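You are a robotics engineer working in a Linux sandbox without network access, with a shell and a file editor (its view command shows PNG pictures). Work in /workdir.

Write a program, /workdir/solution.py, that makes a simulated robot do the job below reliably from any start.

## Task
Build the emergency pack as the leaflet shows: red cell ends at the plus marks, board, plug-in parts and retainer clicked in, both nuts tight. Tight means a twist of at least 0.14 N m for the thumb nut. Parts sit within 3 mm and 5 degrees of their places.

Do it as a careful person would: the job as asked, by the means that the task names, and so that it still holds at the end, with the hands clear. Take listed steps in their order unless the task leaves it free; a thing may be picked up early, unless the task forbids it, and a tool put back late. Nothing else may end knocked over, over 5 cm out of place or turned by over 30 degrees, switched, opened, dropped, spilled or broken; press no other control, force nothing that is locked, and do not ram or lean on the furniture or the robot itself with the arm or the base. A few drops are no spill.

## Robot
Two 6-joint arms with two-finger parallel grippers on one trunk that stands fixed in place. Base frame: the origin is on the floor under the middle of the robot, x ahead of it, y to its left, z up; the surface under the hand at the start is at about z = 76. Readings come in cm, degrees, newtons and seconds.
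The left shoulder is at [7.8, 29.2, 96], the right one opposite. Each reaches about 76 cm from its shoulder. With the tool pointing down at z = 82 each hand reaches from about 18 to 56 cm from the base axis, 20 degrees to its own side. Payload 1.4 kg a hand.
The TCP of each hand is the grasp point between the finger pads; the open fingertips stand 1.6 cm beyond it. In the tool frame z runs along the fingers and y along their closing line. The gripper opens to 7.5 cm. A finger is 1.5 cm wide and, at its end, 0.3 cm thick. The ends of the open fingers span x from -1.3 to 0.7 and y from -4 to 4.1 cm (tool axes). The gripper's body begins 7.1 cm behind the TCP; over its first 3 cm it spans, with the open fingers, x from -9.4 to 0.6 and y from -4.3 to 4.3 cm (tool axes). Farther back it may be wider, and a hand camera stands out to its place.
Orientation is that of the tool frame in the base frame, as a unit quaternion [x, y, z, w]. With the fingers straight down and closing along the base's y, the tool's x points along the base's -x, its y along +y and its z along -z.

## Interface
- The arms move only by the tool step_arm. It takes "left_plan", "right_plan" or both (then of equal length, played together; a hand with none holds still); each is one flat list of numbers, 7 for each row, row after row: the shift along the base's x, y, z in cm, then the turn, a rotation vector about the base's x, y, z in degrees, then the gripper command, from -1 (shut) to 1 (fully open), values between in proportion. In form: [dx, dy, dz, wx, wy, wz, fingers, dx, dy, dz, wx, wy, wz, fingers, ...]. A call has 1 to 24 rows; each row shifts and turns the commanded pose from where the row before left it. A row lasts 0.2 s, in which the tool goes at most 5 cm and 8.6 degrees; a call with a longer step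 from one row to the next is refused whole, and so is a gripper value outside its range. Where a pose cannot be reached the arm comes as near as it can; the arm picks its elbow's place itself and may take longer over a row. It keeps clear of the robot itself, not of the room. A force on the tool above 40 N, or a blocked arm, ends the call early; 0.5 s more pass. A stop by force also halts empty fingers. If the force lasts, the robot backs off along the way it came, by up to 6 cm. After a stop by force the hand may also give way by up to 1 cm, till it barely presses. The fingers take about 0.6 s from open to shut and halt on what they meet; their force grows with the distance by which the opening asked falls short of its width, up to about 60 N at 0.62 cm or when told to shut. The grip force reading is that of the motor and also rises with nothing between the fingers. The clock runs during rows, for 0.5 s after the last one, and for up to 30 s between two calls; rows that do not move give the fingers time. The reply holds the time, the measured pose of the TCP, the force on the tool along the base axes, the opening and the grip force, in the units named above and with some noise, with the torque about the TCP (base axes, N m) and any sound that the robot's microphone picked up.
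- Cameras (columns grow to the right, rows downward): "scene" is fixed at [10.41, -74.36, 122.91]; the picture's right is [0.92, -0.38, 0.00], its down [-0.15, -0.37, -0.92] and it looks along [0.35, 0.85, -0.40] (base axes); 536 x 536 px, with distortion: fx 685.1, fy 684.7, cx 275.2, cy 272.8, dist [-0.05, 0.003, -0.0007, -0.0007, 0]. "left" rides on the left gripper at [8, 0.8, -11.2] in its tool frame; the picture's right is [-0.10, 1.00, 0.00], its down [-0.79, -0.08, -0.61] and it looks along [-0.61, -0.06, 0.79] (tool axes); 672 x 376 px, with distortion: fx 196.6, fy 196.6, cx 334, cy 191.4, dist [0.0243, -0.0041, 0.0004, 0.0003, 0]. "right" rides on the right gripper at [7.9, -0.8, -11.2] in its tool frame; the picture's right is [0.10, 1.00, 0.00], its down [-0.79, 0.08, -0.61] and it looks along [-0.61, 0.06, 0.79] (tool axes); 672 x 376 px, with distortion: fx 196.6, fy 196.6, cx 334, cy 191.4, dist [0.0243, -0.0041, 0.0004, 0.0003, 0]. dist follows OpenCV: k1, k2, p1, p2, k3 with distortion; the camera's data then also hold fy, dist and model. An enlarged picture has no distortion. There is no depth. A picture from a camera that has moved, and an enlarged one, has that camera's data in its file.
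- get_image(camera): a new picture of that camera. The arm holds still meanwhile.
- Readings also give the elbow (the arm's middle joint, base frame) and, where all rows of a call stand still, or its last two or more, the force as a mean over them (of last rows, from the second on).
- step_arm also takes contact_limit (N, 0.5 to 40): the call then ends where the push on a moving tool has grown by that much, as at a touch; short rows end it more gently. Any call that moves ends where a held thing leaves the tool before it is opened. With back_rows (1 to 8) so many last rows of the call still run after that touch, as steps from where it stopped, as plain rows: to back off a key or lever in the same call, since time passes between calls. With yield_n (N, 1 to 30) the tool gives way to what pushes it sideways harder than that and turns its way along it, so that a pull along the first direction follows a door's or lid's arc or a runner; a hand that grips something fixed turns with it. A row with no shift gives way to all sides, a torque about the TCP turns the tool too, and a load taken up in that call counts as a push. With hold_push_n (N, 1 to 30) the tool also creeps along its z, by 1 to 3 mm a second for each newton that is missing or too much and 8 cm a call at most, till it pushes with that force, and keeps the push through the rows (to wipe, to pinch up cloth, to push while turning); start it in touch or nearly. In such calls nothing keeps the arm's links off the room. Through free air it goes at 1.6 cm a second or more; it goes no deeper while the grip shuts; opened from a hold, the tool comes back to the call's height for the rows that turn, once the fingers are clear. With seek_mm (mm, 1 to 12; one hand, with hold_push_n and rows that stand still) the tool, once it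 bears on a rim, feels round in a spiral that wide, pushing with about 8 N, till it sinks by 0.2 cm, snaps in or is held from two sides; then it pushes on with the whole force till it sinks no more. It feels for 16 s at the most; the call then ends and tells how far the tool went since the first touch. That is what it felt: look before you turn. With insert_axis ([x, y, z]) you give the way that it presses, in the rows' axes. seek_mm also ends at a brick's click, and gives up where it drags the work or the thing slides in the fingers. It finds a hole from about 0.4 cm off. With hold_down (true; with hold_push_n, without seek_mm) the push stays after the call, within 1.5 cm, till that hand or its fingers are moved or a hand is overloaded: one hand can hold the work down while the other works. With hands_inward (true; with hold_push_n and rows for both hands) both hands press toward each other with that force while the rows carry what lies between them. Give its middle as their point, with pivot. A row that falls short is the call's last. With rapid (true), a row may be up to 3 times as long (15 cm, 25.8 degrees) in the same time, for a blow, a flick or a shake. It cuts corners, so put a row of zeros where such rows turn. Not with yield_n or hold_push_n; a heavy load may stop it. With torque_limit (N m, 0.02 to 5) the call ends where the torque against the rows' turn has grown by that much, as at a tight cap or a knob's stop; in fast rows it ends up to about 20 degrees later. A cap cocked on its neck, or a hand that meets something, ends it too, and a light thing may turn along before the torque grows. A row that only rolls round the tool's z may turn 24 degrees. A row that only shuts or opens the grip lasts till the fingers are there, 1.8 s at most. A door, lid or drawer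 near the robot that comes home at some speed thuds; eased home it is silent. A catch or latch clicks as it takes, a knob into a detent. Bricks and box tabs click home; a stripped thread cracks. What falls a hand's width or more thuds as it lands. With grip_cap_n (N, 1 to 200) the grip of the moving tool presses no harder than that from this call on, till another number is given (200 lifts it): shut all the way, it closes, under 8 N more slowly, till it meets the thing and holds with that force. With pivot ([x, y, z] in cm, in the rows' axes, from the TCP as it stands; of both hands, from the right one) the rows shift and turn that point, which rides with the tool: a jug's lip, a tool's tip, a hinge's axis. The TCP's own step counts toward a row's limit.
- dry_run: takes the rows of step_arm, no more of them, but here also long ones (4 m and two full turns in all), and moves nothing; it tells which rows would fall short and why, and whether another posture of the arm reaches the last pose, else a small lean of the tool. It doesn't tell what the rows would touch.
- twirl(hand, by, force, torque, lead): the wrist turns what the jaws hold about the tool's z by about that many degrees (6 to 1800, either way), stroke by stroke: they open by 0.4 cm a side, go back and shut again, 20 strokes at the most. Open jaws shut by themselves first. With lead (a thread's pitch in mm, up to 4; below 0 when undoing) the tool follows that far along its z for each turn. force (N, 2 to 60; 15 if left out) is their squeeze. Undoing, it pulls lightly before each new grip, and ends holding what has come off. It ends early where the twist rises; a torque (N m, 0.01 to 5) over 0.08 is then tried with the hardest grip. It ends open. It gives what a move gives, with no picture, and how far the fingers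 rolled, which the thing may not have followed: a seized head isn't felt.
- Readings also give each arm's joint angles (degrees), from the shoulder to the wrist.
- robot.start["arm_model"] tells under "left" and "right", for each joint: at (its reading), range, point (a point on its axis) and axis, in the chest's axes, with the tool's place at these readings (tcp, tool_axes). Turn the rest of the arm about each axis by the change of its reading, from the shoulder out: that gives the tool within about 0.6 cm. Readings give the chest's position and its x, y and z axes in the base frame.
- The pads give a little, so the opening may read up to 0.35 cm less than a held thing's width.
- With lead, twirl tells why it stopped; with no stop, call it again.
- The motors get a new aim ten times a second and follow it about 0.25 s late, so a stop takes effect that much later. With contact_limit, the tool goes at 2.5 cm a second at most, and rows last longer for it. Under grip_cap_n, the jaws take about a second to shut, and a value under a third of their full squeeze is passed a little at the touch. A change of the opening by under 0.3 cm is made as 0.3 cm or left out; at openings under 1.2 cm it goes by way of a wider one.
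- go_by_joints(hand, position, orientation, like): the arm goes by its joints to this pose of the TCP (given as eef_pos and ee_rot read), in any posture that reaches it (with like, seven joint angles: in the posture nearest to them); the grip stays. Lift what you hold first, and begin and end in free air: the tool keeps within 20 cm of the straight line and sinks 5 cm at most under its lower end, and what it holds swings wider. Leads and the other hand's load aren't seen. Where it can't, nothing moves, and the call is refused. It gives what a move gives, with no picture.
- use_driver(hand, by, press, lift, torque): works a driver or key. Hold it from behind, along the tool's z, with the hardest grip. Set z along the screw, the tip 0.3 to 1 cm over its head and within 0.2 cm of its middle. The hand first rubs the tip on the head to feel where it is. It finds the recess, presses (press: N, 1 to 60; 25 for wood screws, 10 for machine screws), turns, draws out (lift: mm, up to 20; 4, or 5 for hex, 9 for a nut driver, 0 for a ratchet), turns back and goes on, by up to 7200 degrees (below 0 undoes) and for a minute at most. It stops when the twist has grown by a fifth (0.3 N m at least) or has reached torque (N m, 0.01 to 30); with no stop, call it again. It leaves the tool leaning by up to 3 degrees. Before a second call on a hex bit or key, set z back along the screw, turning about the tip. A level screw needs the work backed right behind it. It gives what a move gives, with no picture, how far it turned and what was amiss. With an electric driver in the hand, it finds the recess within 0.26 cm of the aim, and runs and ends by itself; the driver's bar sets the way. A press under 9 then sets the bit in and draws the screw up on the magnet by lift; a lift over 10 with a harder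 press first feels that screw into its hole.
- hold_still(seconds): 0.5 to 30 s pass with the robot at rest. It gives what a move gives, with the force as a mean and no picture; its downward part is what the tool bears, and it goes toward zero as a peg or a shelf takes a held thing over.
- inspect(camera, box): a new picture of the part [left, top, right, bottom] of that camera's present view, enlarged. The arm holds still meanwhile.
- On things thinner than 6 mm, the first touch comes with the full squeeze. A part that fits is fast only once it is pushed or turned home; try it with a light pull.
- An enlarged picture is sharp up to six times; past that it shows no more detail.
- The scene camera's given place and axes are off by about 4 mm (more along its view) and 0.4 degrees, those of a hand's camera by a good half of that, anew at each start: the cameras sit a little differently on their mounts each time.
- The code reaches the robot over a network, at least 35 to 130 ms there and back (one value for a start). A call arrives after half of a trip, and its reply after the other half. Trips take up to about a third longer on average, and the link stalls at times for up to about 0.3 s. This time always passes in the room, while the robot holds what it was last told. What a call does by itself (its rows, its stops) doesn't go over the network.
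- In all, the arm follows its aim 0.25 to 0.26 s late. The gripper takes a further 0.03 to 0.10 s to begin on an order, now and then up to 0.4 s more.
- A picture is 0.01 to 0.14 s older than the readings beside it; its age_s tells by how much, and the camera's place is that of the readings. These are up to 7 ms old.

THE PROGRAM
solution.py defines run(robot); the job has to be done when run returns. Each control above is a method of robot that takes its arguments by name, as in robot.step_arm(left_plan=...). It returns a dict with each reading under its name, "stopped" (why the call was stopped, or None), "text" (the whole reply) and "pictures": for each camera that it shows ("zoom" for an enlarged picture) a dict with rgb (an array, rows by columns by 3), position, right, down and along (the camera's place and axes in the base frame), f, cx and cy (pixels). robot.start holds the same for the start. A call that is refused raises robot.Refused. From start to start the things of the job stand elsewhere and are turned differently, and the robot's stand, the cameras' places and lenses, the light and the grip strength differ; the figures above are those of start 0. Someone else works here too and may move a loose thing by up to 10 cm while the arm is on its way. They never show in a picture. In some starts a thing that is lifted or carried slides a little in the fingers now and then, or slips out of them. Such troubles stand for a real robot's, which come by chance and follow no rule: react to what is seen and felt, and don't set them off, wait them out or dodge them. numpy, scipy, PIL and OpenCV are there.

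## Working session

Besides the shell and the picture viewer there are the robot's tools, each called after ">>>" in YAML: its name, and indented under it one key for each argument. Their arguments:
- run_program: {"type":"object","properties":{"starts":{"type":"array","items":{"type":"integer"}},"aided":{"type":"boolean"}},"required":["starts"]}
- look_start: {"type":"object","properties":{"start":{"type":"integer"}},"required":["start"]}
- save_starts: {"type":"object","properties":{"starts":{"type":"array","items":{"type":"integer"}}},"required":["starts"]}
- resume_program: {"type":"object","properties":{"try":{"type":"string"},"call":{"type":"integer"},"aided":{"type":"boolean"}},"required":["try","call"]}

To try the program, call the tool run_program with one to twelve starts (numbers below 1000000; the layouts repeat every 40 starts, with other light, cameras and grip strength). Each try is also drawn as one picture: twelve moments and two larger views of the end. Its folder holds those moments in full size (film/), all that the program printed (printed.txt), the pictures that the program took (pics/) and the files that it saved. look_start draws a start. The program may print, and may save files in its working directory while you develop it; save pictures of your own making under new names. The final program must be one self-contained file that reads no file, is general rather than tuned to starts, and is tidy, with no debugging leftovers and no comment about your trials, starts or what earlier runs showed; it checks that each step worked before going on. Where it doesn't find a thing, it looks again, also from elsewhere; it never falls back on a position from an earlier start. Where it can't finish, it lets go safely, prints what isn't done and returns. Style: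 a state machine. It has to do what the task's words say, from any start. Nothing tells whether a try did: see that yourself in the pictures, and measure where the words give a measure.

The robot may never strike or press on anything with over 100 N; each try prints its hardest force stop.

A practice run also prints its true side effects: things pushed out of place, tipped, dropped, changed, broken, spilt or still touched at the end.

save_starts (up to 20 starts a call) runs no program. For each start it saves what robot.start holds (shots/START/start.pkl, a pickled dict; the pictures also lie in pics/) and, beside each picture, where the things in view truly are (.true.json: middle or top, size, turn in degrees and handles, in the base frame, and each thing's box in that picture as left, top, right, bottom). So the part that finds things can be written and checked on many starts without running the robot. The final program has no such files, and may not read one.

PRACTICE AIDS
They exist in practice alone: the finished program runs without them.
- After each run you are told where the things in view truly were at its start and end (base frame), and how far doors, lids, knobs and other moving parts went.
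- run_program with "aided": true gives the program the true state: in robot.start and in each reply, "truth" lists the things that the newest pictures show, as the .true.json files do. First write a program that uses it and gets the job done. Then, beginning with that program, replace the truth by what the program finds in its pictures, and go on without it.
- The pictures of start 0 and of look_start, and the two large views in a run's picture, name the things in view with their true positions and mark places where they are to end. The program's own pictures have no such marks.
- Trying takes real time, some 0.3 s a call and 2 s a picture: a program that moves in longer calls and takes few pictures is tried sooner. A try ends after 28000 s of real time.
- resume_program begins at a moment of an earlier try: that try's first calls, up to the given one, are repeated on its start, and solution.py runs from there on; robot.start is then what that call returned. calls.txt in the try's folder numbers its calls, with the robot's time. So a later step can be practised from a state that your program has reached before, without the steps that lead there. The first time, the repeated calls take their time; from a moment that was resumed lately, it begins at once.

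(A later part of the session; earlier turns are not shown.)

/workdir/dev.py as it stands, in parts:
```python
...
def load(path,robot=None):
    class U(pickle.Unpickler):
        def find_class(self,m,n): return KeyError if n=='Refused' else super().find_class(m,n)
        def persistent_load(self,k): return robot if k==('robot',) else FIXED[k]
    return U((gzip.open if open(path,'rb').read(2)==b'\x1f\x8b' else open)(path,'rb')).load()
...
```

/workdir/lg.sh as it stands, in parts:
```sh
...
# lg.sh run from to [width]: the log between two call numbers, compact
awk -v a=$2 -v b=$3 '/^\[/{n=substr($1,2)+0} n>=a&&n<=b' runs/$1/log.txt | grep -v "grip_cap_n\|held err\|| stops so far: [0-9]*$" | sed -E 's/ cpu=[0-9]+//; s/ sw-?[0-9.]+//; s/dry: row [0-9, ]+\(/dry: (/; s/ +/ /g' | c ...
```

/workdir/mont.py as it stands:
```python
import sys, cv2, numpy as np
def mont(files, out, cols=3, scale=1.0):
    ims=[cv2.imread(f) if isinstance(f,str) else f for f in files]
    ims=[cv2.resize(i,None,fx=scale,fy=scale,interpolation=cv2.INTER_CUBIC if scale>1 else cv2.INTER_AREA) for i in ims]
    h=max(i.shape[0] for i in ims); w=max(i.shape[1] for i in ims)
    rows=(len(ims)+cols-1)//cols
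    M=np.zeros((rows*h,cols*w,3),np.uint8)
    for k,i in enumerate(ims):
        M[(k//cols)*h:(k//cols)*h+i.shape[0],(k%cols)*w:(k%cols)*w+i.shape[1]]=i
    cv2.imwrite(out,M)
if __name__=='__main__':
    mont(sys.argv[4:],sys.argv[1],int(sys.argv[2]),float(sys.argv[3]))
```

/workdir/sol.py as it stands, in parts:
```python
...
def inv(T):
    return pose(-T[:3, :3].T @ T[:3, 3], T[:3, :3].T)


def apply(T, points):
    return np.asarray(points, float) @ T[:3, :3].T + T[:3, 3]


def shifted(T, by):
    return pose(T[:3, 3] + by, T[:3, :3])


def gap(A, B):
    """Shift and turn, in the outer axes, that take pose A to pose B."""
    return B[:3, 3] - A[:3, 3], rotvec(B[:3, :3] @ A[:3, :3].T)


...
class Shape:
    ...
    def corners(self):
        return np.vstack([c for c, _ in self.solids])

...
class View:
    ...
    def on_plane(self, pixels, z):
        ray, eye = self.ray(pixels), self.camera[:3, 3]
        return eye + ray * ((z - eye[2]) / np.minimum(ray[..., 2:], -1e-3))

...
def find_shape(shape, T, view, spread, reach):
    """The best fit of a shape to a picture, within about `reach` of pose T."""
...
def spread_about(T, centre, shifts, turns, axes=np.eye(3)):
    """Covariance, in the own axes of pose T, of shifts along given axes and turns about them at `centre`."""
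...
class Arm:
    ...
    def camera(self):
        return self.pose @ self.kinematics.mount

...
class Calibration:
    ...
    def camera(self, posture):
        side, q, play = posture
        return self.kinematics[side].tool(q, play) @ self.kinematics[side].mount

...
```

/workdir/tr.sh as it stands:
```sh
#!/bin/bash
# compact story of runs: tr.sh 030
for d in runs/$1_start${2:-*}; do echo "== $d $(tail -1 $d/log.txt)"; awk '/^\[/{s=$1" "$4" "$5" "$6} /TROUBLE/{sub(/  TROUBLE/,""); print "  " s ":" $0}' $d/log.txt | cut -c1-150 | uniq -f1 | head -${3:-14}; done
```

>>> run_program:
  starts: [12,13,14,15,56,17,18,19,86,91]
  aided: true

```text
start 12: the program ran to its end; ended at 2505 s after 2051 calls; force stops 39, the hardest at 59 N; side effects: none; picture: runs/033_start12/film.png
truly, at the start (base frame, cm): pack case middle [45.2, 7.0, 78.5], turned -90.0 degrees; battery cell middle [42.2, -17.3, 77.5], turned -89.0 degrees; battery cell middle [34.9, -20.6, 76.7], turned -76.0 degrees; battery cell middle [41.0, -33.5, 76.7], turned 106.0 degrees; pack cover middle [31.4, 7.5, 77.3], turned -64.0 degrees; control board middle [56.0, -25.7, 77.0], turned 25.0 degrees; fuse carrier middle [35.7, 25.0, 76.5], turned 22.0 degrees; current selector middle [50.7, 15.7, 76.6], turned 90.0 degrees; test button middle [47.4, 32.8, 77.1], turned 23.0 degrees; lamp terminal middle [52.9, 49.6, 77.1], turned 125.0 degrees; mains terminal middle [29.7, 26.7, 76.5], turned 141.0 degrees; cell retainer middle [39.5, 36.1, 77.5], turned 116.0 degrees; thumb nut middle [28.6, -14.8, 76.6], turned -124.0 degrees; thumb nut middle [28.7, -24.5, 76.6], turned 61.0 degrees; cell rest middle [42.2, -21.4, 76.8], turned -89.0 degrees; kitting block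 middle [46.9, 40.3, 76.6], turned -94.0 degrees
truly, at the end (base frame, cm): pack case middle [45.6, -11.9, 78.5], turned -27.0 degrees; battery cell middle [36.4, -7.3, 77.2], turned -27.0 degrees; battery cell middle [38.9, -8.5, 77.2], turned -27.0 degrees; battery cell middle [41.4, -9.8, 77.2], turned -27.0 degrees; pack cover middle [45.6, -11.9, 78.7], turned -27.0 degrees; control board middle [49.5, -13.9, 77.7], turned -27.0 degrees; fuse carrier middle [44.3, -11.3, 77.9], turned 153.0 degrees; current selector middle [46.3, -12.3, 77.9], turned -27.0 degrees; test button middle [51.3, -14.9, 78.6], turned -118.0 degrees; lamp terminal middle [53.0, -15.8, 77.9], turned 152.0 degrees; mains terminal middle [54.8, -16.7, 77.9], turned 152.0 degrees; cell retainer middle [38.9, -8.6, 77.8], turned 153.0 degrees; thumb nut middle [34.2, -6.2, 81.1], turned -165.0 degrees; thumb nut middle [56.9, -17.7, 80.6], turned 132.0 degrees; kitting block middle [47.0, 40.3, 76.6], turned -94.0 degrees; cell rest middle [43.8, -25.0, 76.8], turned -71.0 degrees
Not done: nut 2. The last trouble: the left arm was stopped in row 2 (left hand): the force on the tool passed its limit at 50 N (the readings are from after the stop); the commanded pose is now the measured one.

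start 13: the program ran to its end; ended at 3400 s after 2672 calls; force stops 0; side effects: none; picture: runs/033_start13/film.png
truly, at the start (base frame, cm): pack case middle [60.6, -6.2, 78.5], turned -79.0 degrees; battery cell middle [53.3, -26.3, 76.7], turned 1.0 degrees; battery cell middle [59.4, -29.6, 76.7], turned 27.0 degrees; battery cell middle [55.1, -38.5, 76.7], turned 164.0 degrees; pack cover middle [39.8, -10.3, 77.3], turned -73.0 degrees; control board middle [66.3, -33.3, 77.0], turned -83.0 degrees; fuse carrier middle [36.5, 30.5, 76.5], turned -61.0 degrees; current selector middle [67.1, 16.3, 76.6], turned -29.0 degrees; test button middle [41.4, 12.2, 76.5], turned -62.0 degrees; lamp terminal middle [66.6, 36.3, 76.5], turned -13.0 degrees; mains terminal middle [54.7, 30.4, 77.1], turned 83.0 degrees; cell retainer middle [49.1, 12.3, 77.5], turned 130.0 degrees; thumb nut middle [39.5, -30.8, 76.6], turned -149.0 degrees; thumb nut middle [48.1, -45.4, 76.6], turned -53.0 degrees; cell rest middle [49.1, -33.6, 76.8], turned -91.0 degrees; kitting block middle [55.0, 21.0, 76.6], turned -90.0 degrees
truly, at the end (base frame, cm): pack case middle [41.1, -9.8, 78.5], turned -83.0 degrees; battery cell middle [40.2, -2.3, 77.2], turned 97.0 degrees; battery cell middle [40.6, -5.1, 77.2], turned -83.0 degrees; battery cell middle [39.8, 0.5, 77.2], turned -83.0 degrees; pack cover middle [41.0, -9.9, 78.7], turned -83.0 degrees; control board middle [41.6, -14.1, 77.7], turned -83.0 degrees; fuse carrier middle [40.9, -8.4, 77.9], turned 97.0 degrees; test button middle [41.9, -16.1, 78.6], turned -172.0 degrees; lamp terminal middle [42.1, -18.1, 77.9], turned 97.0 degrees; mains terminal middle [42.3, -20.1, 77.9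], turned -83.0 degrees; cell retainer middle [40.2, -2.3, 77.8], turned -83.0 degrees; thumb nut middle [39.6, 2.9, 80.6], turned 130.0 degrees; thumb nut middle [42.6, -22.4, 80.6], turned -149.0 degrees; cell rest middle [49.1, -33.6, 76.8], turned -91.0 degrees; kitting block middle [55.0, 21.0, 76.6], turned -90.0 degrees
The pack is built.

start 14: the program ran to its end; ended at 661 s after 531 calls; force stops 0; side effects: none; picture: runs/033_start14/film.png
truly, at the start (base frame, cm): pack case middle [51.1, 4.5, 78.5], turned -117.0 degrees; battery cell middle [54.7, -16.8, 76.7], turned -123.0 degrees; battery cell middle [42.6, -20.5, 77.1], turned 13.0 degrees; battery cell middle [41.1, -32.2, 77.4], turned 78.0 degrees; pack cover middle [34.2, 8.4, 77.3], turned 85.0 degrees; control board middle [59.8, -27.1, 77.0], turned -171.0 degrees; fuse carrier middle [76.4, 37.3, 76.5], turned 68.0 degrees; current selector middle [39.9, 26.0, 76.6], turned -63.0 degrees; test button middle [57.4, 21.5, 77.1], turned 3.0 degrees; lamp terminal middle [50.1, 28.7, 77.1], turned 99.0 degrees; mains terminal middle [51.9, 45.1, 76.5], turned 111.0 degrees; cell retainer middle [37.5, 33.6, 76.9], turned 5.0 degrees; thumb nut middle [35.2, -14.8, 76.6], turned -149.0 degrees; thumb nut middle [34.4, -24.2, 76.6], turned -3.0 degrees; cell rest middle [44.4, -28.8, 76.8], turned -100.0 degrees; kitting block middle [50.4, 30.4, 76.6], turned -91.0 degrees
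truly, at the end (base frame, cm): pack case middle [43.5, 4.0, 78.5], turned -100.0 degrees; battery cell middle [54.7, -16.8, 76.7], turned -123.0 degrees; battery cell middle [42.6, -20.5, 77.1], turned 13.0 degrees; battery cell middle [41.1, -32.2, 77.4], turned 78.0 degrees; pack cover middle [34.2, 8.4, 77.3], turned 85.0 degrees; control board middle [42.8, -0.3, 77.7], turned -100.0 degrees; fuse carrier middle [76.4, 37.3, 76.5], turned 68.0 degrees; current selector middle [43.4, 3.2, 77.9], turned 80.0 degrees; test button middle [57.4, 21.5, 77.1], turned 3.0 degrees; lamp terminal middle [50.1, 28.7, 77.1], turned 99.0 degrees; mains terminal middle [51.9, 45.1, 76.5], turned 111.0 degrees; cell retainer middle [37.5, 33.6, 76.9], turned 5.0 degrees; thumb nut middle [35.2, -14.8, 76.6], turned -149.0 degrees; thumb nut middle [34.4, -24.2, 76.6], turned -3.0 degrees; cell rest middle [44.4, -28.8, 76.8], turned -100.0 degrees; kitting block middle [50.4, 30.4, 76.6], turned -91.0 degrees
Not done: fuse, mains, lamp, button, cell 1, cell 2, cell 3, retainer, cover, nut 1, nut 2. The last trouble: there is no way to go on with the fuse.

start 15: the program ran to its end; ended at 2254 s after 2010 calls; force stops 2, the hardest at 46 N; side effects: none; picture: runs/033_start15/film.png
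truly, at the start (base frame, cm): pack case middle [45.0, 7.0, 78.5], turned -90.0 degrees; battery cell middle [41.0, -16.0, 77.5], turned -90.0 degrees; battery cell middle [50.4, -23.9, 76.7], turned 138.0 degrees; battery cell middle [46.5, -33.5, 76.7], turned -158.0 degrees; pack cover middle [36.5, 2.4, 77.3], turned -92.0 degrees; control board middle [54.2, -14.4, 77.0], turned 179.0 degrees; fuse carrier middle [54.7, 20.6, 76.5], turned 107.0 degrees; current selector middle [55.7, 26.2, 76.6], turned 128.0 degrees; test button middle [43.0, 35.3, 77.1], turned 16.0 degrees; lamp terminal middle [28.8, 15.2, 76.5], turned 16.0 degrees; mains terminal middle [53.4, 47.7, 77.1], turned 30.0 degrees; cell retainer middle [53.4, 6.2, 76.9], turned 43.0 degrees; thumb nut middle [31.8, -18.1, 76.6], turned -147.0 degrees; thumb nut middle [28.4, -12.3, 76.6], turned -36.0 degrees; cell rest middle [41.0, -20.0, 76.8], turned -90.0 degrees; kitting block middle [46.3, 39.8, 76.6], turned -97.0 degrees
truly, at the end (base frame, cm): pack case middle [44.5, 10.5, 78.5], turned -100.0 degrees; battery cell middle [46.2, 20.7, 77.2], turned -100.0 degrees; battery cell middle [45.8, 18.0, 77.2], turned -100.0 degrees; battery cell middle [45.3, 15.2, 77.2], turned -100.0 degrees; pack cover middle [32.5, 24.2, 77.3], turned 90.0 degrees; control board middle [43.8, 6.2, 77.7], turned -100.0 degrees; fuse carrier middle [44.8, 11.9, 77.9], turned 80.0 degrees; current selector middle [44.4, 9.7, 77.9], turned 80.0 degrees; test button middle [43.5, 4.2, 78.6], turned 79.0 degrees; lamp terminal middle [43.1, 2.3, 77.9], turned -100.0 degrees; mains terminal middle [42.8, 0.3, 77.9], turned 80.0 degrees; cell retainer middle [45.8, 17.9, 77.8], turned -100.0 degrees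; thumb nut middle [42.8, -35.6, 76.6], turned -86.0 degrees; thumb nut middle [28.4, -12.3, 76.6], turned -36.0 degrees; kitting block middle [46.6, 39.8, 76.6], turned -96.0 degrees; cell rest middle [41.0, -20.0, 76.8], turned -90.0 degrees
Not done: cover, nut 1, nut 2. The last trouble: there is no way to go on with the cover.

start 56: the program ran to its end; ended at 2695 s after 2127 calls; force stops 0; side effects: none; picture: runs/033_start56/film.png
truly, at the start (base frame, cm): pack case middle [35.0, -3.0, 78.5], turned -90.0 degrees; battery cell middle [29.0, -22.5, 76.7], turned 169.0 degrees; battery cell middle [30.4, -34.5, 77.5], turned -101.0 degrees; battery cell middle [26.5, -42.0, 77.1], turned 152.0 degrees; pack cover middle [22.7, -2.1, 77.3], turned -90.0 degrees; control board middle [43.0, -30.8, 77.0], turned -68.0 degrees; fuse carrier middle [19.4, 22.4, 76.5], turned 157.0 degrees; current selector middle [42.9, 4.2, 76.6], turned -47.0 degrees; test button middle [40.7, 9.8, 76.5], turned -124.0 degrees; lamp terminal middle [40.4, 31.6, 77.1], turned -8.0 degrees; mains terminal middle [28.7, -4.9, 76.5], turned -43.0 degrees; cell retainer middle [34.9, 17.6, 77.5], turned -120.0 degrees; thumb nut middle [34.3, -23.2, 76.6], turned 98.0 degrees; thumb nut middle [17.8, -44.6, 76.6], turned 12.0 degrees; kitting block middle [34.8, 26.7, 76.6], turned -74.0 degrees; cell rest middle [30.4, -34.5, 76.8], turned -101.0 degrees
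truly, at the end (base frame, cm): pack case middle [35.9, -4.4, 78.5], turned -90.0 degrees; battery cell middle [35.9, 3.0, 77.2], turned -90.0 degrees; battery cell middle [36.0, 5.9, 77.2], turned -90.0 degrees; battery cell middle [35.9, 0.3, 77.2], turned -90.0 degrees; pack cover middle [36.0, -4.5, 78.7], turned -90.0 degrees; control board middle [35.8, -8.8, 77.7], turned -90.0 degrees; fuse carrier middle [35.9, -3.0, 77.9], turned 90.0 degrees; current selector middle [35.8, -5.2, 77.9], turned -91.0 degrees; test button middle [35.8, -10.8, 78.6], turned -2.0 degrees; lamp terminal middle [35.8, -12.8, 77.9], turned 89.0 degrees; mains terminal middle [35.8, -14.8, 77.9], turned -90.0 degrees; cell retainer middle [35.9, 3.1, 77.8], turned 90.0 degrees; thumb nut middle [35.8, -17.2, 80.6], turned 81.0 degrees; thumb nut middle [17.8, -44.6, 76.6], turned 12.0 degrees; cell rest middle [30.4, -34.5, 76.8], turned -101.0 degrees; kitting block middle [34.7, 26.7, 76.6], turned -74.0 degrees
Not done: nut 1, nut 2. The last trouble: the nut 1 does not get tight.

start 17: the program ran to its end; ended at 1950 s after 1678 calls; force stops 0; side effects: none; picture: runs/033_start17/film.png
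truly, at the start (base frame, cm): pack case middle [40.0, 12.0, 78.5], turned -90.0 degrees; battery cell middle [32.5, -3.8, 77.2], turned 19.0 degrees; battery cell middle [32.7, -24.6, 76.7], turned -46.0 degrees; battery cell middle [53.3, -13.1, 76.7], turned 142.0 degrees; pack cover middle [22.5, 15.3, 77.3], turned 82.0 degrees; control board middle [49.9, 5.2, 77.0], turned -75.0 degrees; fuse carrier middle [36.5, 32.2, 77.1], turned 17.0 degrees; current selector middle [53.4, 21.0, 76.6], turned 149.0 degrees; test button middle [53.7, 43.3, 76.5], turned -7.0 degrees; lamp terminal middle [57.3, 25.1, 76.5], turned -80.0 degrees; mains terminal middle [33.6, 54.0, 76.5], turned -27.0 degrees; cell retainer middle [44.3, 42.0, 77.5], turned 145.0 degrees; thumb nut middle [22.0, -15.7, 76.6], turned 14.0 degrees; thumb nut middle [23.5, -21.1, 76.6], turned -21.0 degrees; cell rest middle [33.5, -10.7, 76.8], turned -80.0 degrees; kitting block middle [40.0, 41.0, 76.6], turned -90.0 degrees
truly, at the end (base frame, cm): pack case middle [40.3, 11.5, 78.5], turned -90.0 degrees; battery cell middle [40.3, 21.8, 77.2], turned -90.0 degrees; battery cell middle [40.3, 19.0, 77.2], turned -90.0 degrees; battery cell middle [40.3, 16.3, 77.2], turned -90.0 degrees; pack cover middle [40.3, 11.4, 78.7], turned -90.0 degrees; control board middle [40.2, 7.1, 77.7], turned -90.0 degrees; fuse carrier middle [40.2, 12.9, 77.9], turned -91.0 degrees; current selector middle [40.2, 10.7, 77.9], turned -90.0 degrees; test button middle [40.2, 5.1, 78.6], turned 89.0 degrees; lamp terminal middle [40.2, 3.1, 77.9], turned 90.0 degrees; mains terminal middle [40.2, 1.1, 77.9], turned -91.0 degrees; cell retainer middle [40.3, 19.0, 77.8], turned 90.0 degrees; thumb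 nut middle [28.9, 3.3, 76.6], turned -7.0 degrees; thumb nut middle [40.2, -1.2, 80.6], turned -151.0 degrees; kitting block middle [40.1, 41.0, 76.6], turned -89.0 degrees; cell rest middle [33.5, -10.7, 76.8], turned -80.0 degrees
Not done: nut 2. The last trouble: there is no way to go on with the nut 2.

start 18: the program ran to its end; ended at 2171 s after 1626 calls; force stops 0; side effects: none; picture: runs/033_start18/film.png
truly, at the start (base frame, cm): pack case middle [54.3, 9.3, 78.5], turned -90.0 degrees; battery cell middle [50.4, -13.9, 77.5], turned -87.0 degrees; battery cell middle [38.0, -32.8, 76.7], turned -65.0 degrees; battery cell middle [58.8, -20.7, 76.7], turned 36.0 degrees; pack cover middle [38.4, 9.3, 77.3], turned -100.0 degrees; control board middle [66.0, -4.9, 77.0], turned -71.0 degrees; fuse carrier middle [62.9, 32.9, 76.5], turned 28.0 degrees; current selector middle [61.8, 25.9, 76.6], turned -74.0 degrees; test button middle [65.5, 8.0, 76.5], turned -112.0 degrees; lamp terminal middle [49.1, 29.0, 77.1], turned -126.0 degrees; mains terminal middle [49.1, 50.5, 76.9], turned 59.0 degrees; cell retainer middle [39.3, 33.1, 77.4], turned -1.0 degrees; thumb nut middle [41.1, -16.1, 76.6], turned -162.0 degrees; thumb nut middle [43.3, -26.0, 76.6], turned 64.0 degrees; kitting block middle [48.9, 39.4, 76.6], turned -106.0 degrees; cell rest middle [50.6, -18.0, 76.8], turned -87.0 degrees
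truly, at the end (base frame, cm): pack case middle [38.9, 7.0, 78.5], turned -91.0 degrees; battery cell middle [50.4, -13.9, 77.5], turned -87.0 degrees; battery cell middle [38.0, -32.8, 76.7], turned -65.0 degrees; battery cell middle [58.8, -20.7, 76.7], turned 36.0 degrees; pack cover middle [57.6, -32.4, 77.3], turned -150.0 degrees; control board middle [38.8, 2.6, 77.7], turned -91.0 degrees; fuse carrier middle [38.9, 8.4, 77.9], turned -92.0 degrees; current selector middle [38.9, 6.2, 77.9], turned -92.0 degrees; test button middle [38.7, 0.6, 78.6], turned 88.0 degrees; lamp terminal middle [38.7, -1.4, 77.9], turned -92.0 degrees; mains terminal middle [49.1, 50.5, 76.9], turned 57.0 degrees; cell retainer middle [39.3, 33.1, 77.4], turned -1.0 degrees; thumb nut middle [41.1, -16.1, 76.6], turned -162.0 degrees; thumb nut middle [43.3, -26.0, 76.6], turned 64.0 degrees; kitting block middle [48.9, 39.4, 76.6], turned -106.0 degrees; cell rest middle [50.6, -18.0, 76.8], turned -87.0 degrees
Not done: mains, cell 1, cell 2, cell 3, retainer, cover, nut 1, nut 2. The last trouble: there is no way to go on with the mains.

start 19: the program ran to its end; ended at 1783 s after 1553 calls; force stops 0; side effects: none; picture: runs/033_start19/film.png
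truly, at the start (base frame, cm): pack case middle [55.0, -3.0, 78.5], turned -90.0 degrees; battery cell middle [43.0, -14.0, 76.7], turned -94.0 degrees; battery cell middle [50.5, -34.2, 77.5], turned -89.0 degrees; battery cell middle [55.8, -22.1, 76.7], turned -37.0 degrees; pack cover middle [40.5, 7.4, 77.3], turned 84.0 degrees; control board middle [71.6, -26.8, 77.0], turned 91.0 degrees; fuse carrier middle [43.0, 28.7, 76.5], turned -30.0 degrees; current selector middle [48.2, 7.1, 76.6], turned 97.0 degrees; test button middle [62.5, 38.3, 77.1], turned -33.0 degrees; lamp terminal middle [63.0, -13.6, 76.5], turned 145.0 degrees; mains terminal middle [49.1, -10.7, 76.5], turned -148.0 degrees; cell retainer middle [52.2, 21.4, 77.5], turned 124.0 degrees; thumb nut middle [40.1, -22.3, 76.6], turned -137.0 degrees; thumb nut middle [44.6, -21.9, 76.6], turned 165.0 degrees; cell rest middle [50.5, -34.2, 76.8], turned -89.0 degrees; kitting block middle [56.5, 29.3, 76.6], turned -85.0 degrees
truly, at the end (base frame, cm): pack case middle [39.6, 6.4, 78.5], turned -89.0 degrees; battery cell middle [39.5, 16.6, 77.2], turned -89.0 degrees; battery cell middle [39.6, 11.0, 77.2], turned -89.0 degrees; pack cover middle [39.6, 6.5, 78.7], turned -89.0 degrees; fuse carrier middle [39.6, 7.8, 77.9], turned -89.0 degrees; current selector middle [39.6, 5.6, 77.9], turned 91.0 degrees; test button middle [39.8, 0.0, 78.6], turned 90.0 degrees; thumb nut middle [39.9, -6.3, 80.6], turned -172.0 degrees; thumb nut middle [44.6, -21.9, 76.6], turned 165.0 degrees; cell rest middle [50.5, -34.1, 76.8], turned -89.0 degrees; kitting block middle [56.5, 29.3, 76.6], turned -85.0 degrees
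Not done: nut 2. The last trouble: there is no way to go on with the nut 2.

start 86: the program ran to its end; ended at 1844 s after 1592 calls; force stops 0; side effects: none; picture: runs/033_start86/film.png
truly, at the start (base frame, cm): pack case middle [46.4, -5.8, 78.5], turned -100.0 degrees; battery cell middle [31.3, -28.3, 76.7], turned -161.0 degrees; battery cell middle [36.8, -19.4, 76.7], turned 41.0 degrees; battery cell middle [37.2, -38.3, 77.0], turned -32.0 degrees; pack cover middle [31.5, 1.7, 77.3], turned -99.0 degrees; control board middle [54.9, -31.5, 77.0], turned -58.0 degrees; fuse carrier middle [55.0, 14.1, 76.5], turned -165.0 degrees; current selector middle [47.5, 11.3, 76.6], turned 28.0 degrees; test button middle [48.0, 40.7, 76.6], turned -125.0 degrees; lamp terminal middle [59.2, 33.5, 76.5], turned 118.0 degrees; mains terminal middle [58.3, 24.2, 76.5], turned 140.0 degrees; cell retainer middle [29.1, 26.4, 76.9], turned 74.0 degrees; thumb nut middle [28.7, -16.8, 76.6], turned -174.0 degrees; thumb nut middle [28.3, -32.2, 76.6], turned -63.0 degrees; cell rest middle [41.0, -30.0, 76.8], turned -90.0 degrees; kitting block middle [45.0, 26.0, 76.6], turned -90.0 degrees
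truly, at the end (base frame, cm): pack case middle [43.2, -6.4, 78.5], turned -82.0 degrees; battery cell middle [42.5, -1.8, 77.2], turned -82.0 degrees; pack cover middle [43.2, -6.5, 78.7], turned -82.0 degrees; control board middle [43.8, -10.7, 77.7], turned -82.0 degrees; fuse carrier middle [43.0, -5.0, 77.9], turned 98.0 degrees; current selector middle [43.3, -7.1, 77.9], turned 98.0 degrees; test button middle [44.1, -12.7, 78.6], turned 99.0 degrees; lamp terminal middle [44.4, -14.7, 77.9], turned 98.0 degrees; cell retainer middle [42.1, 1.1, 77.8], turned 98.0 degrees; thumb nut middle [28.7, -16.8, 76.6], turned -174.0 degrees; thumb nut middle [45.0, -18.9, 80.6], turned 152.0 degrees; cell rest middle [41.0, -30.0, 76.8], turned -90.0 degrees; kitting block middle [45.0, 26.1, 76.6], turned -90.0 degrees
Not done: nut 2. The last trouble: there is no way to go on with the nut 2.

start 91: the program ran to its end; ended at 1641 s after 1667 calls; force stops 0; side effects: none; picture: runs/033_start91/film.png
truly, at the start (base frame, cm): pack case middle [37.0, 6.6, 78.5], turned -78.0 degrees; battery cell middle [51.1, -3.9, 76.7], turned 60.0 degrees; battery cell middle [51.6, -17.5, 76.7], turned -90.0 degrees; battery cell middle [33.2, -28.7, 77.0], turned 163.0 degrees; pack cover middle [21.3, 10.2, 77.3], turned -93.0 degrees; control board middle [55.5, -26.2, 77.0], turned -38.0 degrees; fuse carrier middle [23.1, 28.3, 76.5], turned 108.0 degrees; current selector middle [27.7, 46.7, 76.6], turned 171.0 degrees; test button middle [46.2, 14.2, 76.5], turned -75.0 degrees; lamp terminal middle [54.3, 4.8, 76.5], turned -102.0 degrees; mains terminal middle [22.9, 43.8, 76.5], turned -146.0 degrees; cell retainer middle [51.5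, 20.9, 76.9], turned 178.0 degrees; thumb nut middle [23.7, -10.0, 76.6], turned 143.0 degrees; thumb nut middle [28.6, -24.2, 76.6], turned 111.0 degrees; cell rest middle [36.0, -20.0, 76.8], turned -90.0 degrees; kitting block middle [40.0, 36.0, 76.6], turned -90.0 degrees
truly, at the end (base frame, cm): pack case middle [37.0, 6.6, 78.5], turned -78.0 degrees; battery cell middle [35.9, 11.2, 77.2], turned -78.0 degrees; battery cell middle [34.8, 16.7, 77.2], turned 102.0 degrees; battery cell middle [35.4, 13.9, 77.2], turned -78.0 degrees; pack cover middle [21.3, 10.2, 77.3], turned -93.0 degrees; control board middle [37.9, 2.3, 77.7], turned -78.0 degrees; fuse carrier middle [36.7, 8.0, 77.9], turned 102.0 degrees; current selector middle [37.2, 5.8, 77.9], turned 102.0 degrees; test button middle [38.3, 0.3, 78.6], turned 13.0 degrees; lamp terminal middle [38.8, -1.6, 77.9], turned -78.0 degrees; mains terminal middle [39.2, -3.6, 77.9], turned 102.0 degrees; cell retainer middle [35.4, 13.9, 77.8], turned 102.0 degrees; thumb nut middle [35.0, -35.2, 76.6], turned -71.0 degrees; thumb nut middle [28.6, -24.2, 76.6], turned 111.0 degrees; kitting block middle [40.0, 36.0, 76.6], turned -90.0 degrees; cell rest middle [36.0, -20.0, 76.8], turned -90.0 degrees
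Not done: cover, nut 1, nut 2. The last trouble: no arm gets to the cover.
```

```bash
cd /workdir && ./tr.sh 033 '*' 12
```

```text
== runs/033_start12 END calls 2051 t=2505 cpu=433 real=4365
  [935] CHECK cell 2: the case is not where it was
  [1518] THREAD nut 2: the case is not where it was
  [1706] SET_DOWN nut 2: the left arm was stopped in row 2 (left hand): the force on the tool passed its limit at 45 N (the readings are from after th
  [1715] SET_DOWN nut 2: the left arm was stopped in row 2 (left hand): the force on the tool passed its limit at 59 N (the readings are from after th
  [1724] SET_DOWN nut 2: the left arm was stopped in row 2 (left hand): the force on the tool passed its limit at 46 N (the readings are from after th
  [1733] SET_DOWN nut 2: the left arm was stopped in row 2 (left hand): the force on the tool passed its limit at 54 N (the readings are from after th
  [1742] SET_DOWN nut 2: the left arm was stopped in row 2 (left hand): the force on the tool passed its limit at 50 N (the readings are from after th
  [1751] SET_DOWN nut 2: the left arm was stopped in row 2 (left hand): the force on the tool passed its limit at 51 N (the readings are from after th
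  [1760] SET_DOWN nut 2: the left arm was stopped in row 2 (left hand): the force on the tool passed its limit at 52 N (the readings are from after th
  [1769] SET_DOWN nut 2: the left arm was stopped in row 2 (left hand): the force on the tool passed its limit at 42 N (the readings are from after th
  [1778] SET_DOWN nut 2: the left arm was stopped in row 2 (left hand): the force on the tool passed its limit at 55 N (the readings are from after th
  [1787] SET_DOWN nut 2: the left arm was stopped in row 2 (left hand): the force on the tool passed its limit at 50 N (the readings are from after th
== runs/033_start13 END calls 2672 t=3400 cpu=635 real=4837
  [664] CARRY mains : the right arm was stopped in row 19 (right hand): the held thing left the tool; the commanded pose is now the measured one
  [899] PICK mains : the mains is not where it was
  [1097] CHOOSE button : there is no way to go on with the mains
  [1321] CHOOSE mains : there is no way to go on with the mains
  [1377] PICK mains : the mains has been moved
  [1384] PICK mains : the fingers meet something beside the mains
  [1637] CARRY mains : the right arm was stopped in row 4 (right hand): the held thing left the tool; the commanded pose is now the measured one
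  [1732] INSERT mains : the board is not where it was
  [1842] CARRY cell 2: the right arm was stopped in row 10 (right hand): the held thing left the tool; the commanded pose is now the measured one
  [2252] SCREW nut 1: the case is not where it was
== runs/033_start14 END calls 531 t=661 cpu=141 real=915
  [344] PICK selector : the selector is not where it was
  [467] CHOOSE selector : there is no way to go on with the fuse
  [495] CHOOSE fuse : there is no way to go on with the fuse
== runs/033_start15 END calls 2010 t=2254 cpu=313 real=2941
  [429] PICK selector : the fingers meet something beside the selector
  [737] PICK mains : the fingers meet something beside the mains
  [1107] INSERT cell 1: the case is not where it was
  [1545] INSERT cover : the cover does not go in
  [1851] INSERT cover : the left arm was stopped in row 1 (left hand): the force on the tool passed its limit at 41 N (the readings are from after the
  [1870] INSERT cover : the left arm was stopped in row 4 (left hand): the force on the tool passed its limit at 46 N (the readings are from after the
  [1892] CHOOSE cover : there is no way to go on with the cover
  [1991] CHOOSE case : there is no way to go on with the cover
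  [1991] LOCATE case : a pose lies out of reach
  [1994] LOCATE case : the left arm finds no way out
  [1996] LOCATE case : a pose lies out of reach
  [1998] CHOOSE case : there is no way to go on with the cover
== runs/033_start17 END calls 1678 t=1950 cpu=235 real=2561
  [733] SET_DOWN button : something lies under the button
  [1034] INSERT cell 3: the case is not where it was
  [1088] PICK retainer : the retainer is not where it was
  [1132] PICK retainer : the fingers meet something beside the retainer
  [1604] CARRY nut 2: the left arm was stopped in row 6 (left hand): the held thing left the tool; the commanded pose is now the measured one
  [1620] CHOOSE nut 2: there is no way to go on with the nut 2
== runs/033_start18 END calls 1626 t=2171 cpu=522 real=2696
  [540] SET_DOWN fuse : something lies under the fuse
  [736] PICK mains : the mains is not where it was
  [754] PICK mains : the fingers did not close on the mains
  [1199] SET_DOWN button : the button has slid in the hand
  [1294] CHOOSE button : there is no way to go on with the mains
  [1355] PICK mains : the fingers did not close on the mains
  [1510] PICK mains : the mains is not where it was
  [1542] PICK mains : the fingers did not close on the mains
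  [1574] CHOOSE mains : there is no way to go on with the mains
== runs/033_start19 END calls 1553 t=1783 cpu=219 real=2357
  [975] INSERT cell 2: the case is not where it was
  [1180] PICK cover : a pose lies out of reach
  [1507] CHOOSE nut 1: there is no way to go on with the nut 2
  [1518] CHOOSE nut 2: there is no way to go on with the nut 2
== runs/033_start56 END calls 2127 t=2695 cpu=306 real=4291
  [562] CARRY mains : the right arm was stopped in row 24 (right hand): the held thing left the tool; the commanded pose is now the measured one
  [625] SET_DOWN lamp : the lamp has slid in the hand
  [803] CHOOSE button : there is no way to go on with the mains
  [814] CHOOSE mains : there is no way to go on with the mains
  [1034] INSERT cell 3: the case is not where it was
  [1225] CARRY nut 1: the right arm was stopped in row 6 (right hand): the held thing left the tool; the commanded pose is now the measured one
  [1499] SCREW nut 1: the case is not where it was
  [2119] SCREW nut 1: the nut 1 does not get tight
== runs/033_start86 END calls 1592 t=1844 cpu=225 real=2417
  [408] CHECK board : the board is not in its seat
  [1023] CHECK button : the board is not where it was
  [1546] CHOOSE nut 1: there is no way to go on with the nut 2
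  [1557] CHOOSE nut 2: there is no way to go on with the nut 2
== runs/033_start91 END calls 1667 t=1639 cpu=237 real=1926
  [444] SET_DOWN fuse : something lies under the fuse
  [650] PICK lamp : the fingers meet something beside the lamp
  [886] CARRY cell 1: the right arm was stopped in row 18 (right hand): the held thing left the tool; the commanded pose is now the measured one
  [1022] CHECK cell 3: the case is not where it was
  [1122] PICK cover : the left arm was stopped in row 16 (left hand): the arm was blocked (arm near the robot's body); the commanded pose is now the m
  [1127] PICK cover : no arm gets to the cover
  [1138] PICK cover : the right arm was stopped in row 21 (right hand): the arm was blocked (arm near the robot's body); the commanded pose is now the
  [1146] PICK cover : no arm gets to the cover
  [1266] CHOOSE nut 2: there is no way to go on with the cover
  [1277] PICK cover : a pose lies out of reach
  [1284] PICK cover : the left arm was stopped in row 3 (left hand): the arm was blocked (arm near the robot's body); the commanded pose is now the me
  [1292] PICK cover : the right arm was stopped in row 21 (right hand): the arm was blocked (arm near the robot's body); the commanded pose is now the
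```

```bash
cd /workdir && for x in "12 935" "15 1107" "17 1034" "19 975" "56 1034" "91 1022" "86 1023" "13 1732"; do set -- $x; echo "== $1"; awk -v a=$2 '/^\[/{n=substr($1,2)+0} n==a' runs/033_start$1/log.txt | grep -E "s[01]\.[0-9]+ n" | sed -E 's/ sw-?[0-9.]+//; s/ +/ /g'; awk -v a=$2 '/^\[/{n=substr($1,2)+0} n>a' runs/033_start$1/log.txt | grep -m1 "found" | cut -c1-150; done
```

```text
== 12
 121 case s0.49 n1044 moved [-0.17 -0.23 0.14] [-0.1 -0.7 0.5]
  found case [37.4   4.43 78.47] up [-0.  0.  1.] yaw x/y -90 0 err [-0.8   0.23 -0.03] (true yaw -90.0 tilt 0)
== 15
 131 held_cell 1 s0.88 n77 moved [0. 0. 0.04] [0.1 0.7 0.3]
 132 case s0.41 n742 moved [-0.18 -0.33 0.18] [ 0.1 -0.3 0.2]
  found case [43.4  10.4  78.47] up [ 0. -0.  1.] yaw x/y -100 -10 err [-0.8  -0.3  -0.03] (true yaw -100.0 tilt 0)
== 17
 128 held_cell 3 s0.89 n77 moved [-0.01 -0. 0.02] [0.1 0. 0. ]
 129 case s0.56 n980 moved [-0.1 -0.3 0.01] [ 0. -0. -0.1]
 130 held_cell 3 s0.82 n82 moved [ 0.01 -0. 0.01] [0. 0.2 0.2]
 131 case s0.50 n616 moved [0.09 0.14 0.05] [ 0.1 0.1 -0.1]
  found case [39.74 11.6  78.47] up [ 0. -0.  1.] yaw x/y -91 -1 err [-0.26 -0.5  -0.03] (true yaw -90.0 tilt 0)
== 19
 122 held_cell 2 s0.71 n78 moved [-0.01 0.01 0. ] [ 0. -1. 0.4]
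 123 case s0.75 n822 moved [ 0.11 -0.18 -0.34] [-0.1 -0.8 -0.2]
 124 held_cell 2 s0.77 n84 moved [-0.01 -0. -0.01] [-0.1 -0.2 0.1]
 125 case s0.47 n819 moved [-0.13 -0.09 -0.14] [ 0.1 0.6 -0.1]
  found case [39.11  6.11 78.47] up [0. 0. 1.] yaw x/y -90 0 err [-0.49 -0.19 -0.03] (true yaw -89.0 tilt 0)
== 56
 137 held_cell 3 s0.76 n79 moved [ 0. -0.01 0.01] [-0. 0.6 0.1]
 138 case s0.53 n731 moved [-0.33 0.12 0.24] [ 0.1 -0.1 0.3]
 139 held_cell 3 s0.76 n87 moved [ 0. 0. -0.] [-0. 0.3 -0.1]
 140 case s0.37 n738 moved [-0.08 0.03 -0.08] [-0. 0. 0.]
  found case [34.98 -2.54 78.47] up [0. 0. 1.] yaw x/y -89 1 err [-0.02  0.46 -0.03] (true yaw -90.0 tilt 0)
== 91
 126 case s0.52 n825 moved [0. 0.07 0.14] [-0. -0.1 0.5]
  found case [36.26  6.1  78.47] up [ 0. -0.  1.] yaw x/y -78 12 err [-0.74 -0.5  -0.03] (true yaw -78.0 tilt 0)
== 86
 121 board s0.49 n744 moved [0.05 0.18 0.02] [ 0.1 0.1 -0.3]
  found case [42.06 -5.94 78.47] up [ 0. -0.  1.] yaw x/y -80 10 err [-1.34 -0.54 -0.03] (true yaw -80.0 tilt 0)
== 13
 201 held_mains s0.87 n95 moved [-0. 0. 0.] [-0. 0.5 0. ]
 202 board s0.39 n380 moved [-0. 0.66 -0.06] [ 0.3 -0.1 -0.5]
  found case [40.46 -9.12 78.48] up [-0.  0.  1.] yaw x/y -80 10 err [ 0.26  0.08 -0.02] (true yaw -81.0 tilt 0)
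```

```bash
cd /workdir && python3 mont.py tmp/m.jpg 3 0.85 runs/033_start12/dbg/121_*.jpg runs/033_start15/dbg/132_*.jpg runs/033_start17/dbg/131_*.jpg runs/033_start19/dbg/125_*.jpg runs/033_start56/dbg/140_*.jpg runs/033_start91/dbg/126_*.jpg runs/033_start86/dbg/121_*.jpg runs/033_start13/dbg/202_*.jpg runs/033_start19/dbg/123_*.jpg
```

```text
(no output)
```

View /workdir/tmp/m.jpg

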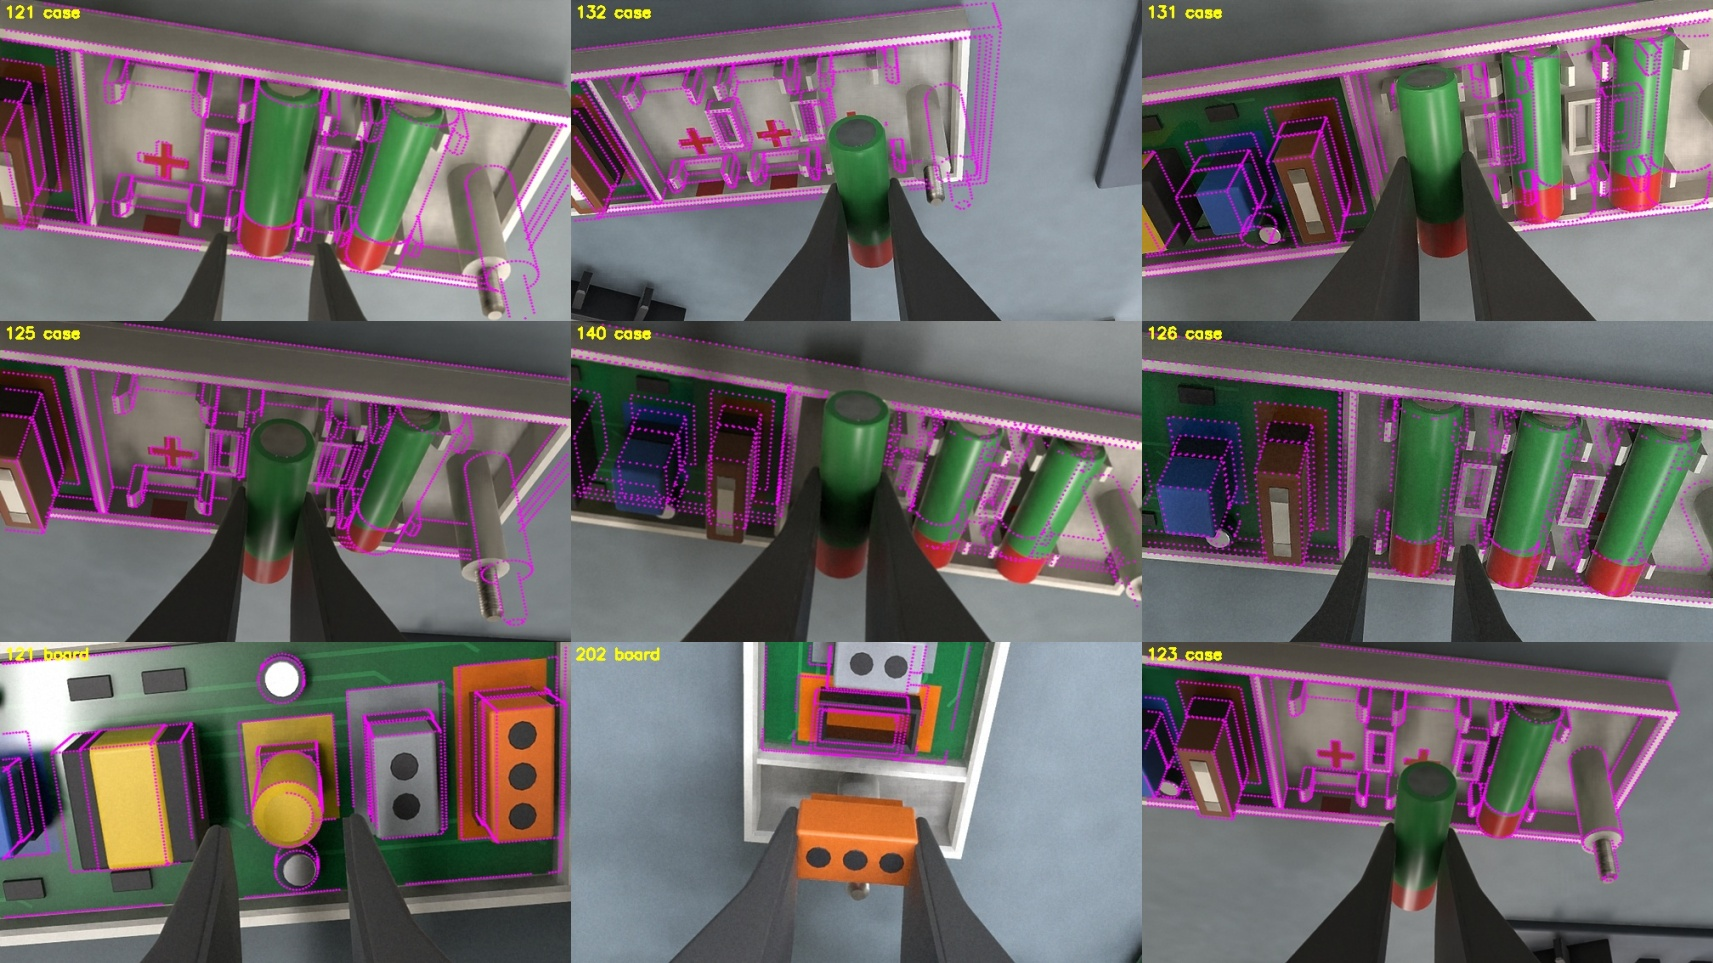

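```bash
cd /workdir && cat > tmp/c4.py <<'EOF'
from dev import *
for s,n in ((12,121),(15,132),(17,131),(19,125),(56,140),(91,126),(86,121),(13,202)):
    view,items=load(glob.glob(f'runs/033_start{s}/dbg/{n:03d}_*.pkl')[0]); shape,T=items[0]
    best=[]
    for dz in (-1,-0.5,0,0.5,1):
        c=apply(T,shape.corners().mean(0)); sight=view.camera[:3,2]
        U=shifted(T,dz*sight)
        fit=find_shape(shape,U,view,spread_about(U,c,[0.5,0.5,0.5],[1,1,2]),1.0); best.append(fit)
    fit=max(best,key=lambda f:f.support)
    at=view.on_plane(view.centre,77.0); a=apply(inv(T),at)
    print(s,n,view.posture[0],'sup',np.array([f.support for f in best]),'shift at view',apply(fit.pose,a)-at,'turn',gap(T,fit.pose)[1],'z0',round(T[2,3],2),'cam',view.camera[:3,3],'q',view.posture[1].round())
EOF
./py tmp/c4.py; grep -E "case s[01]|board s[01]|^\[.*(INSERT|CHECK)" runs/033_start12/log.txt | awk '/INSERT board/{p=1} p' | head -60 | sed -E 's/ cpu=[0-9]+//; s/ +/ /g' | cut -c1-90
```

```text
12 121 right sup [0.38 0.47 0.49 0.49 0.54] shift at view [ 0.37  1.24 -0.63] turn [-0.14 -2.39 -0.12] z0 76.14 cam [26.43 10.95 90.68] q [ 54.  67.  36.  66. 103.  48.]
15 132 left sup [0.31 0.35 0.45 0.57 0.56] shift at view [ 0.64  1.35 -0.37] turn [ 0.1   0.64 -0.02] z0 76.18 cam [34.87 23.78 90.79] q [13. 33. 99. 33. 90. -1.]
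17 131 left sup [0.38 0.45 0.5  0.5  0.44] shift at view [-0.02  1.44 -0.02] turn [-0.08  0.1  -0.03] z0 76.04 cam [32.19 17.7  91.38] q [19. 41. 91. 50. 89. 16.]
19 125 right sup [0.35 0.39 0.47 0.65 0.64] shift at view [ 0.66  0.77 -0.45] turn [ 0.09 -1.64  0.01] z0 75.87 cam [27.63 12.43 87.09] q [ 55.  70.  36.  59. 107.  50.]
56 140 right sup [0.44 0.46 0.41 0.35 0.29] shift at view [-0.88 -0.56  0.96] turn [-0.44 -0.5  -0.4 ] z0 75.93 cam [23.75  0.4  90.54] q [46. 44. 84. 49. 94. 40.]
91 126 right sup [0.74 0.73 0.52 0.45 0.39] shift at view [-0.5  -0.35  0.54] turn [-0.47  0.02 -0.42] z0 76.14 cam [25.69  8.   91.6 ] q [53. 62. 45. 63. 93. 42.]
86 121 left sup [0.4  0.44 0.52 0.71 0.68] shift at view [-0.01 -0.1  -0.75] turn [ 0.04 -0.45  0.45] z0 76.64 cam [ 47.3  -12.39  95.94] q [  56.   66.   40.   66.  104. -115.]
13 202 right sup [0.63 0.66 0.52 0.52 0.72] shift at view [-0.21 -2.39 -1.19] turn [ 1.05  0.14 -0.68] z0 76.52 cam [ 40.25 -12.11  93.45] q [  9.  31. 102.  49.  92.  88.]
[337] t=419 INSERT board
 37 held_board s0.78 n1059 sw-0.001 moved [-0.01 -0. 0.01] [ 0. -0. 0.]
 38 case s0.74 n404 sw-0.000 moved [-0.13 -0.01 -0.04] [-0.2 0. -0.2]
 39 held_board s0.75 n1073 sw-0.002 moved [-0. 0. 0.] [-0. 0.1 0. ]
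 40 case s0.82 n438 sw-0.001 moved [ 0.01 0. -0.06] [-0.2 0.2 0. ]
[366] t=443 CHECK board
 41 case s0.76 n1133 sw-0.000 moved [-0.04 0. -0.02] [-0.2 0. -0. ]
 42 seat_board s0.76 n1094 sw-0.001 moved [ 0. -0. -0.08] [-0.1 0.6 -0.3]
[416] t=506 INSERT selector
 49 board s0.83 n510 sw-0.008 moved [ 0. -0.04 -0.19] [-0.1 0.2 -0.4]
 51 board s0.79 n489 sw-0.006 moved [ 0.08 -0.03 -0.19] [-0.1 0.2 -0. ]
[451] t=534 CHECK selector
 52 board s0.79 n745 sw-0.008 moved [-0.08 -0.02 -0.18] [ 0. 0.1 -0.2]
[536] t=632 INSERT fuse
 63 board s0.91 n456 sw0.001 moved [0.13 0.04 0.02] [-0. 0.1 0.4]
 65 board s0.90 n385 sw-0.000 moved [-0.04 0.01 -0.02] [-0. 0.3 0.1]
[564] t=654 CHECK fuse
 66 board s0.86 n558 sw0.004 moved [0.09 0.11 0.04] [-0.1 0.3 0.1]
[634] t=731 INSERT mains
 77 board s0.91 n487 sw0.001 moved [-0.11 -0.19 0.04] [-0. 0.2 -0.2]
 79 board s0.92 n499 sw-0.001 moved [ 0.01 0.03 -0.02] [0. 0.2 0. ]
[668] t=759 CHECK mains
 80 board s0.88 n669 sw0.001 moved [0.05 0.05 0.02] [-0.1 0.3 0.1]
[749] t=850 INSERT lamp
 91 board s0.90 n602 sw-0.001 moved [-0.01 0.02 -0.02] [-0. 0.2 -0. ]
 93 board s0.91 n614 sw-0.001 moved [-0.01 0.01 -0.03] [-0.1 0.2 -0.1]
[776] t=873 CHECK lamp
 94 board s0.86 n478 sw0.001 moved [ 0.01 -0.02 0.02] [-0.2 0.2 0.1]
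[824] t=932 INSERT button
 102 board s0.90 n468 sw-0.001 moved [-0.05 -0.06 -0.02] [-0.2 0.2 -0.3]
 104 board s0.91 n472 sw0.002 moved [0.04 0.03 0.01] [-0.2 0.2 0.1]
[850] t=954 CHECK button
 105 board s0.86 n388 sw0.000 moved [-0.04 0. 0.01] [-0.1 0.2 0.1]
[875] t=983 INSERT cell 1
 110 case s0.83 n668 sw-0.000 moved [-0.1 -0.07 -0.04] [-0.2 0.1 0.1]
 112 case s0.84 n635 sw0.001 moved [-0.04 0.02 -0.07] [-0.3 0.1 0.1]
[896] t=1001 CHECK cell 1
 113 case s0.82 n787 sw-0.001 moved [ 0.04 -0.01 -0.07] [-0.2 -0.1 -0. ]
[913] t=1020 INSERT cell 2
 118 case s0.74 n843 sw-0.004 moved [ 0.08 -0.08 -0.23] [-0.4 -0.8 -0. ]
 120 case s0.52 n846 sw0.001 moved [-0.09 -0.09 -0.09] [-0.4 -0.6 0.1]
[935] t=1039 CHECK cell 2
 121 case s0.49 n1044 sw0.003 moved [-0.17 -0.23 0.14] [-0.1 -0.7 0.5]
[1004] t=1122 INSERT cell 3
 130 case s0.80 n673 sw-0.001 moved [-0.02 0. -0.07] [-0.1 -0. 0.1]
 132 case s0.80 n654 sw-0.001 moved [ 0.01 0. -0.09] [-0.1 -0. -0. ]
[1024] t=1138 CHECK cell 3
 133 case s0.78 n802 sw-0.001 moved [ 0.02 -0.01 -0.03] [-0.1 -0.1 -0.1]
[1109] t=1228 INSERT retainer
 144 case s0.78 n520 sw0.002 moved [0.14 0.03 0.11] [ 0.2 -0.1 0.4]
 146 case s0.78 n511 sw0.005 moved [-0.06 0.02 0.17] [ 0.1 0.1 -0.1]
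[1139] t=1253 CHECK retainer
 147 case s0.73 n708 sw0.003 moved [-0.04 -0.03 0.17] [ 0.1 0.1 -0.1]
[1159] t=1273 INSERT cover
 152 case s0.75 n265 sw0.000 moved [-0.02 -0. 0.01] [-0. -0. 0.1]
[1183] t=1293 CHECK cover
 153 case s0.98 n86 sw0.003 moved [ 0.08 -0.07 0.17] [ 0. -0.2 0. ]
 157 case s0.84 n213 sw0.002 moved [-0.12 0.05 0.14] [-0.2 0.5 -0.3]
[1231] t=1346 INSERT nut 1
 159 case s0.71 n245 sw0.003 moved [0.16 0. 0.12] [ 0. -0.4 0.1]
```

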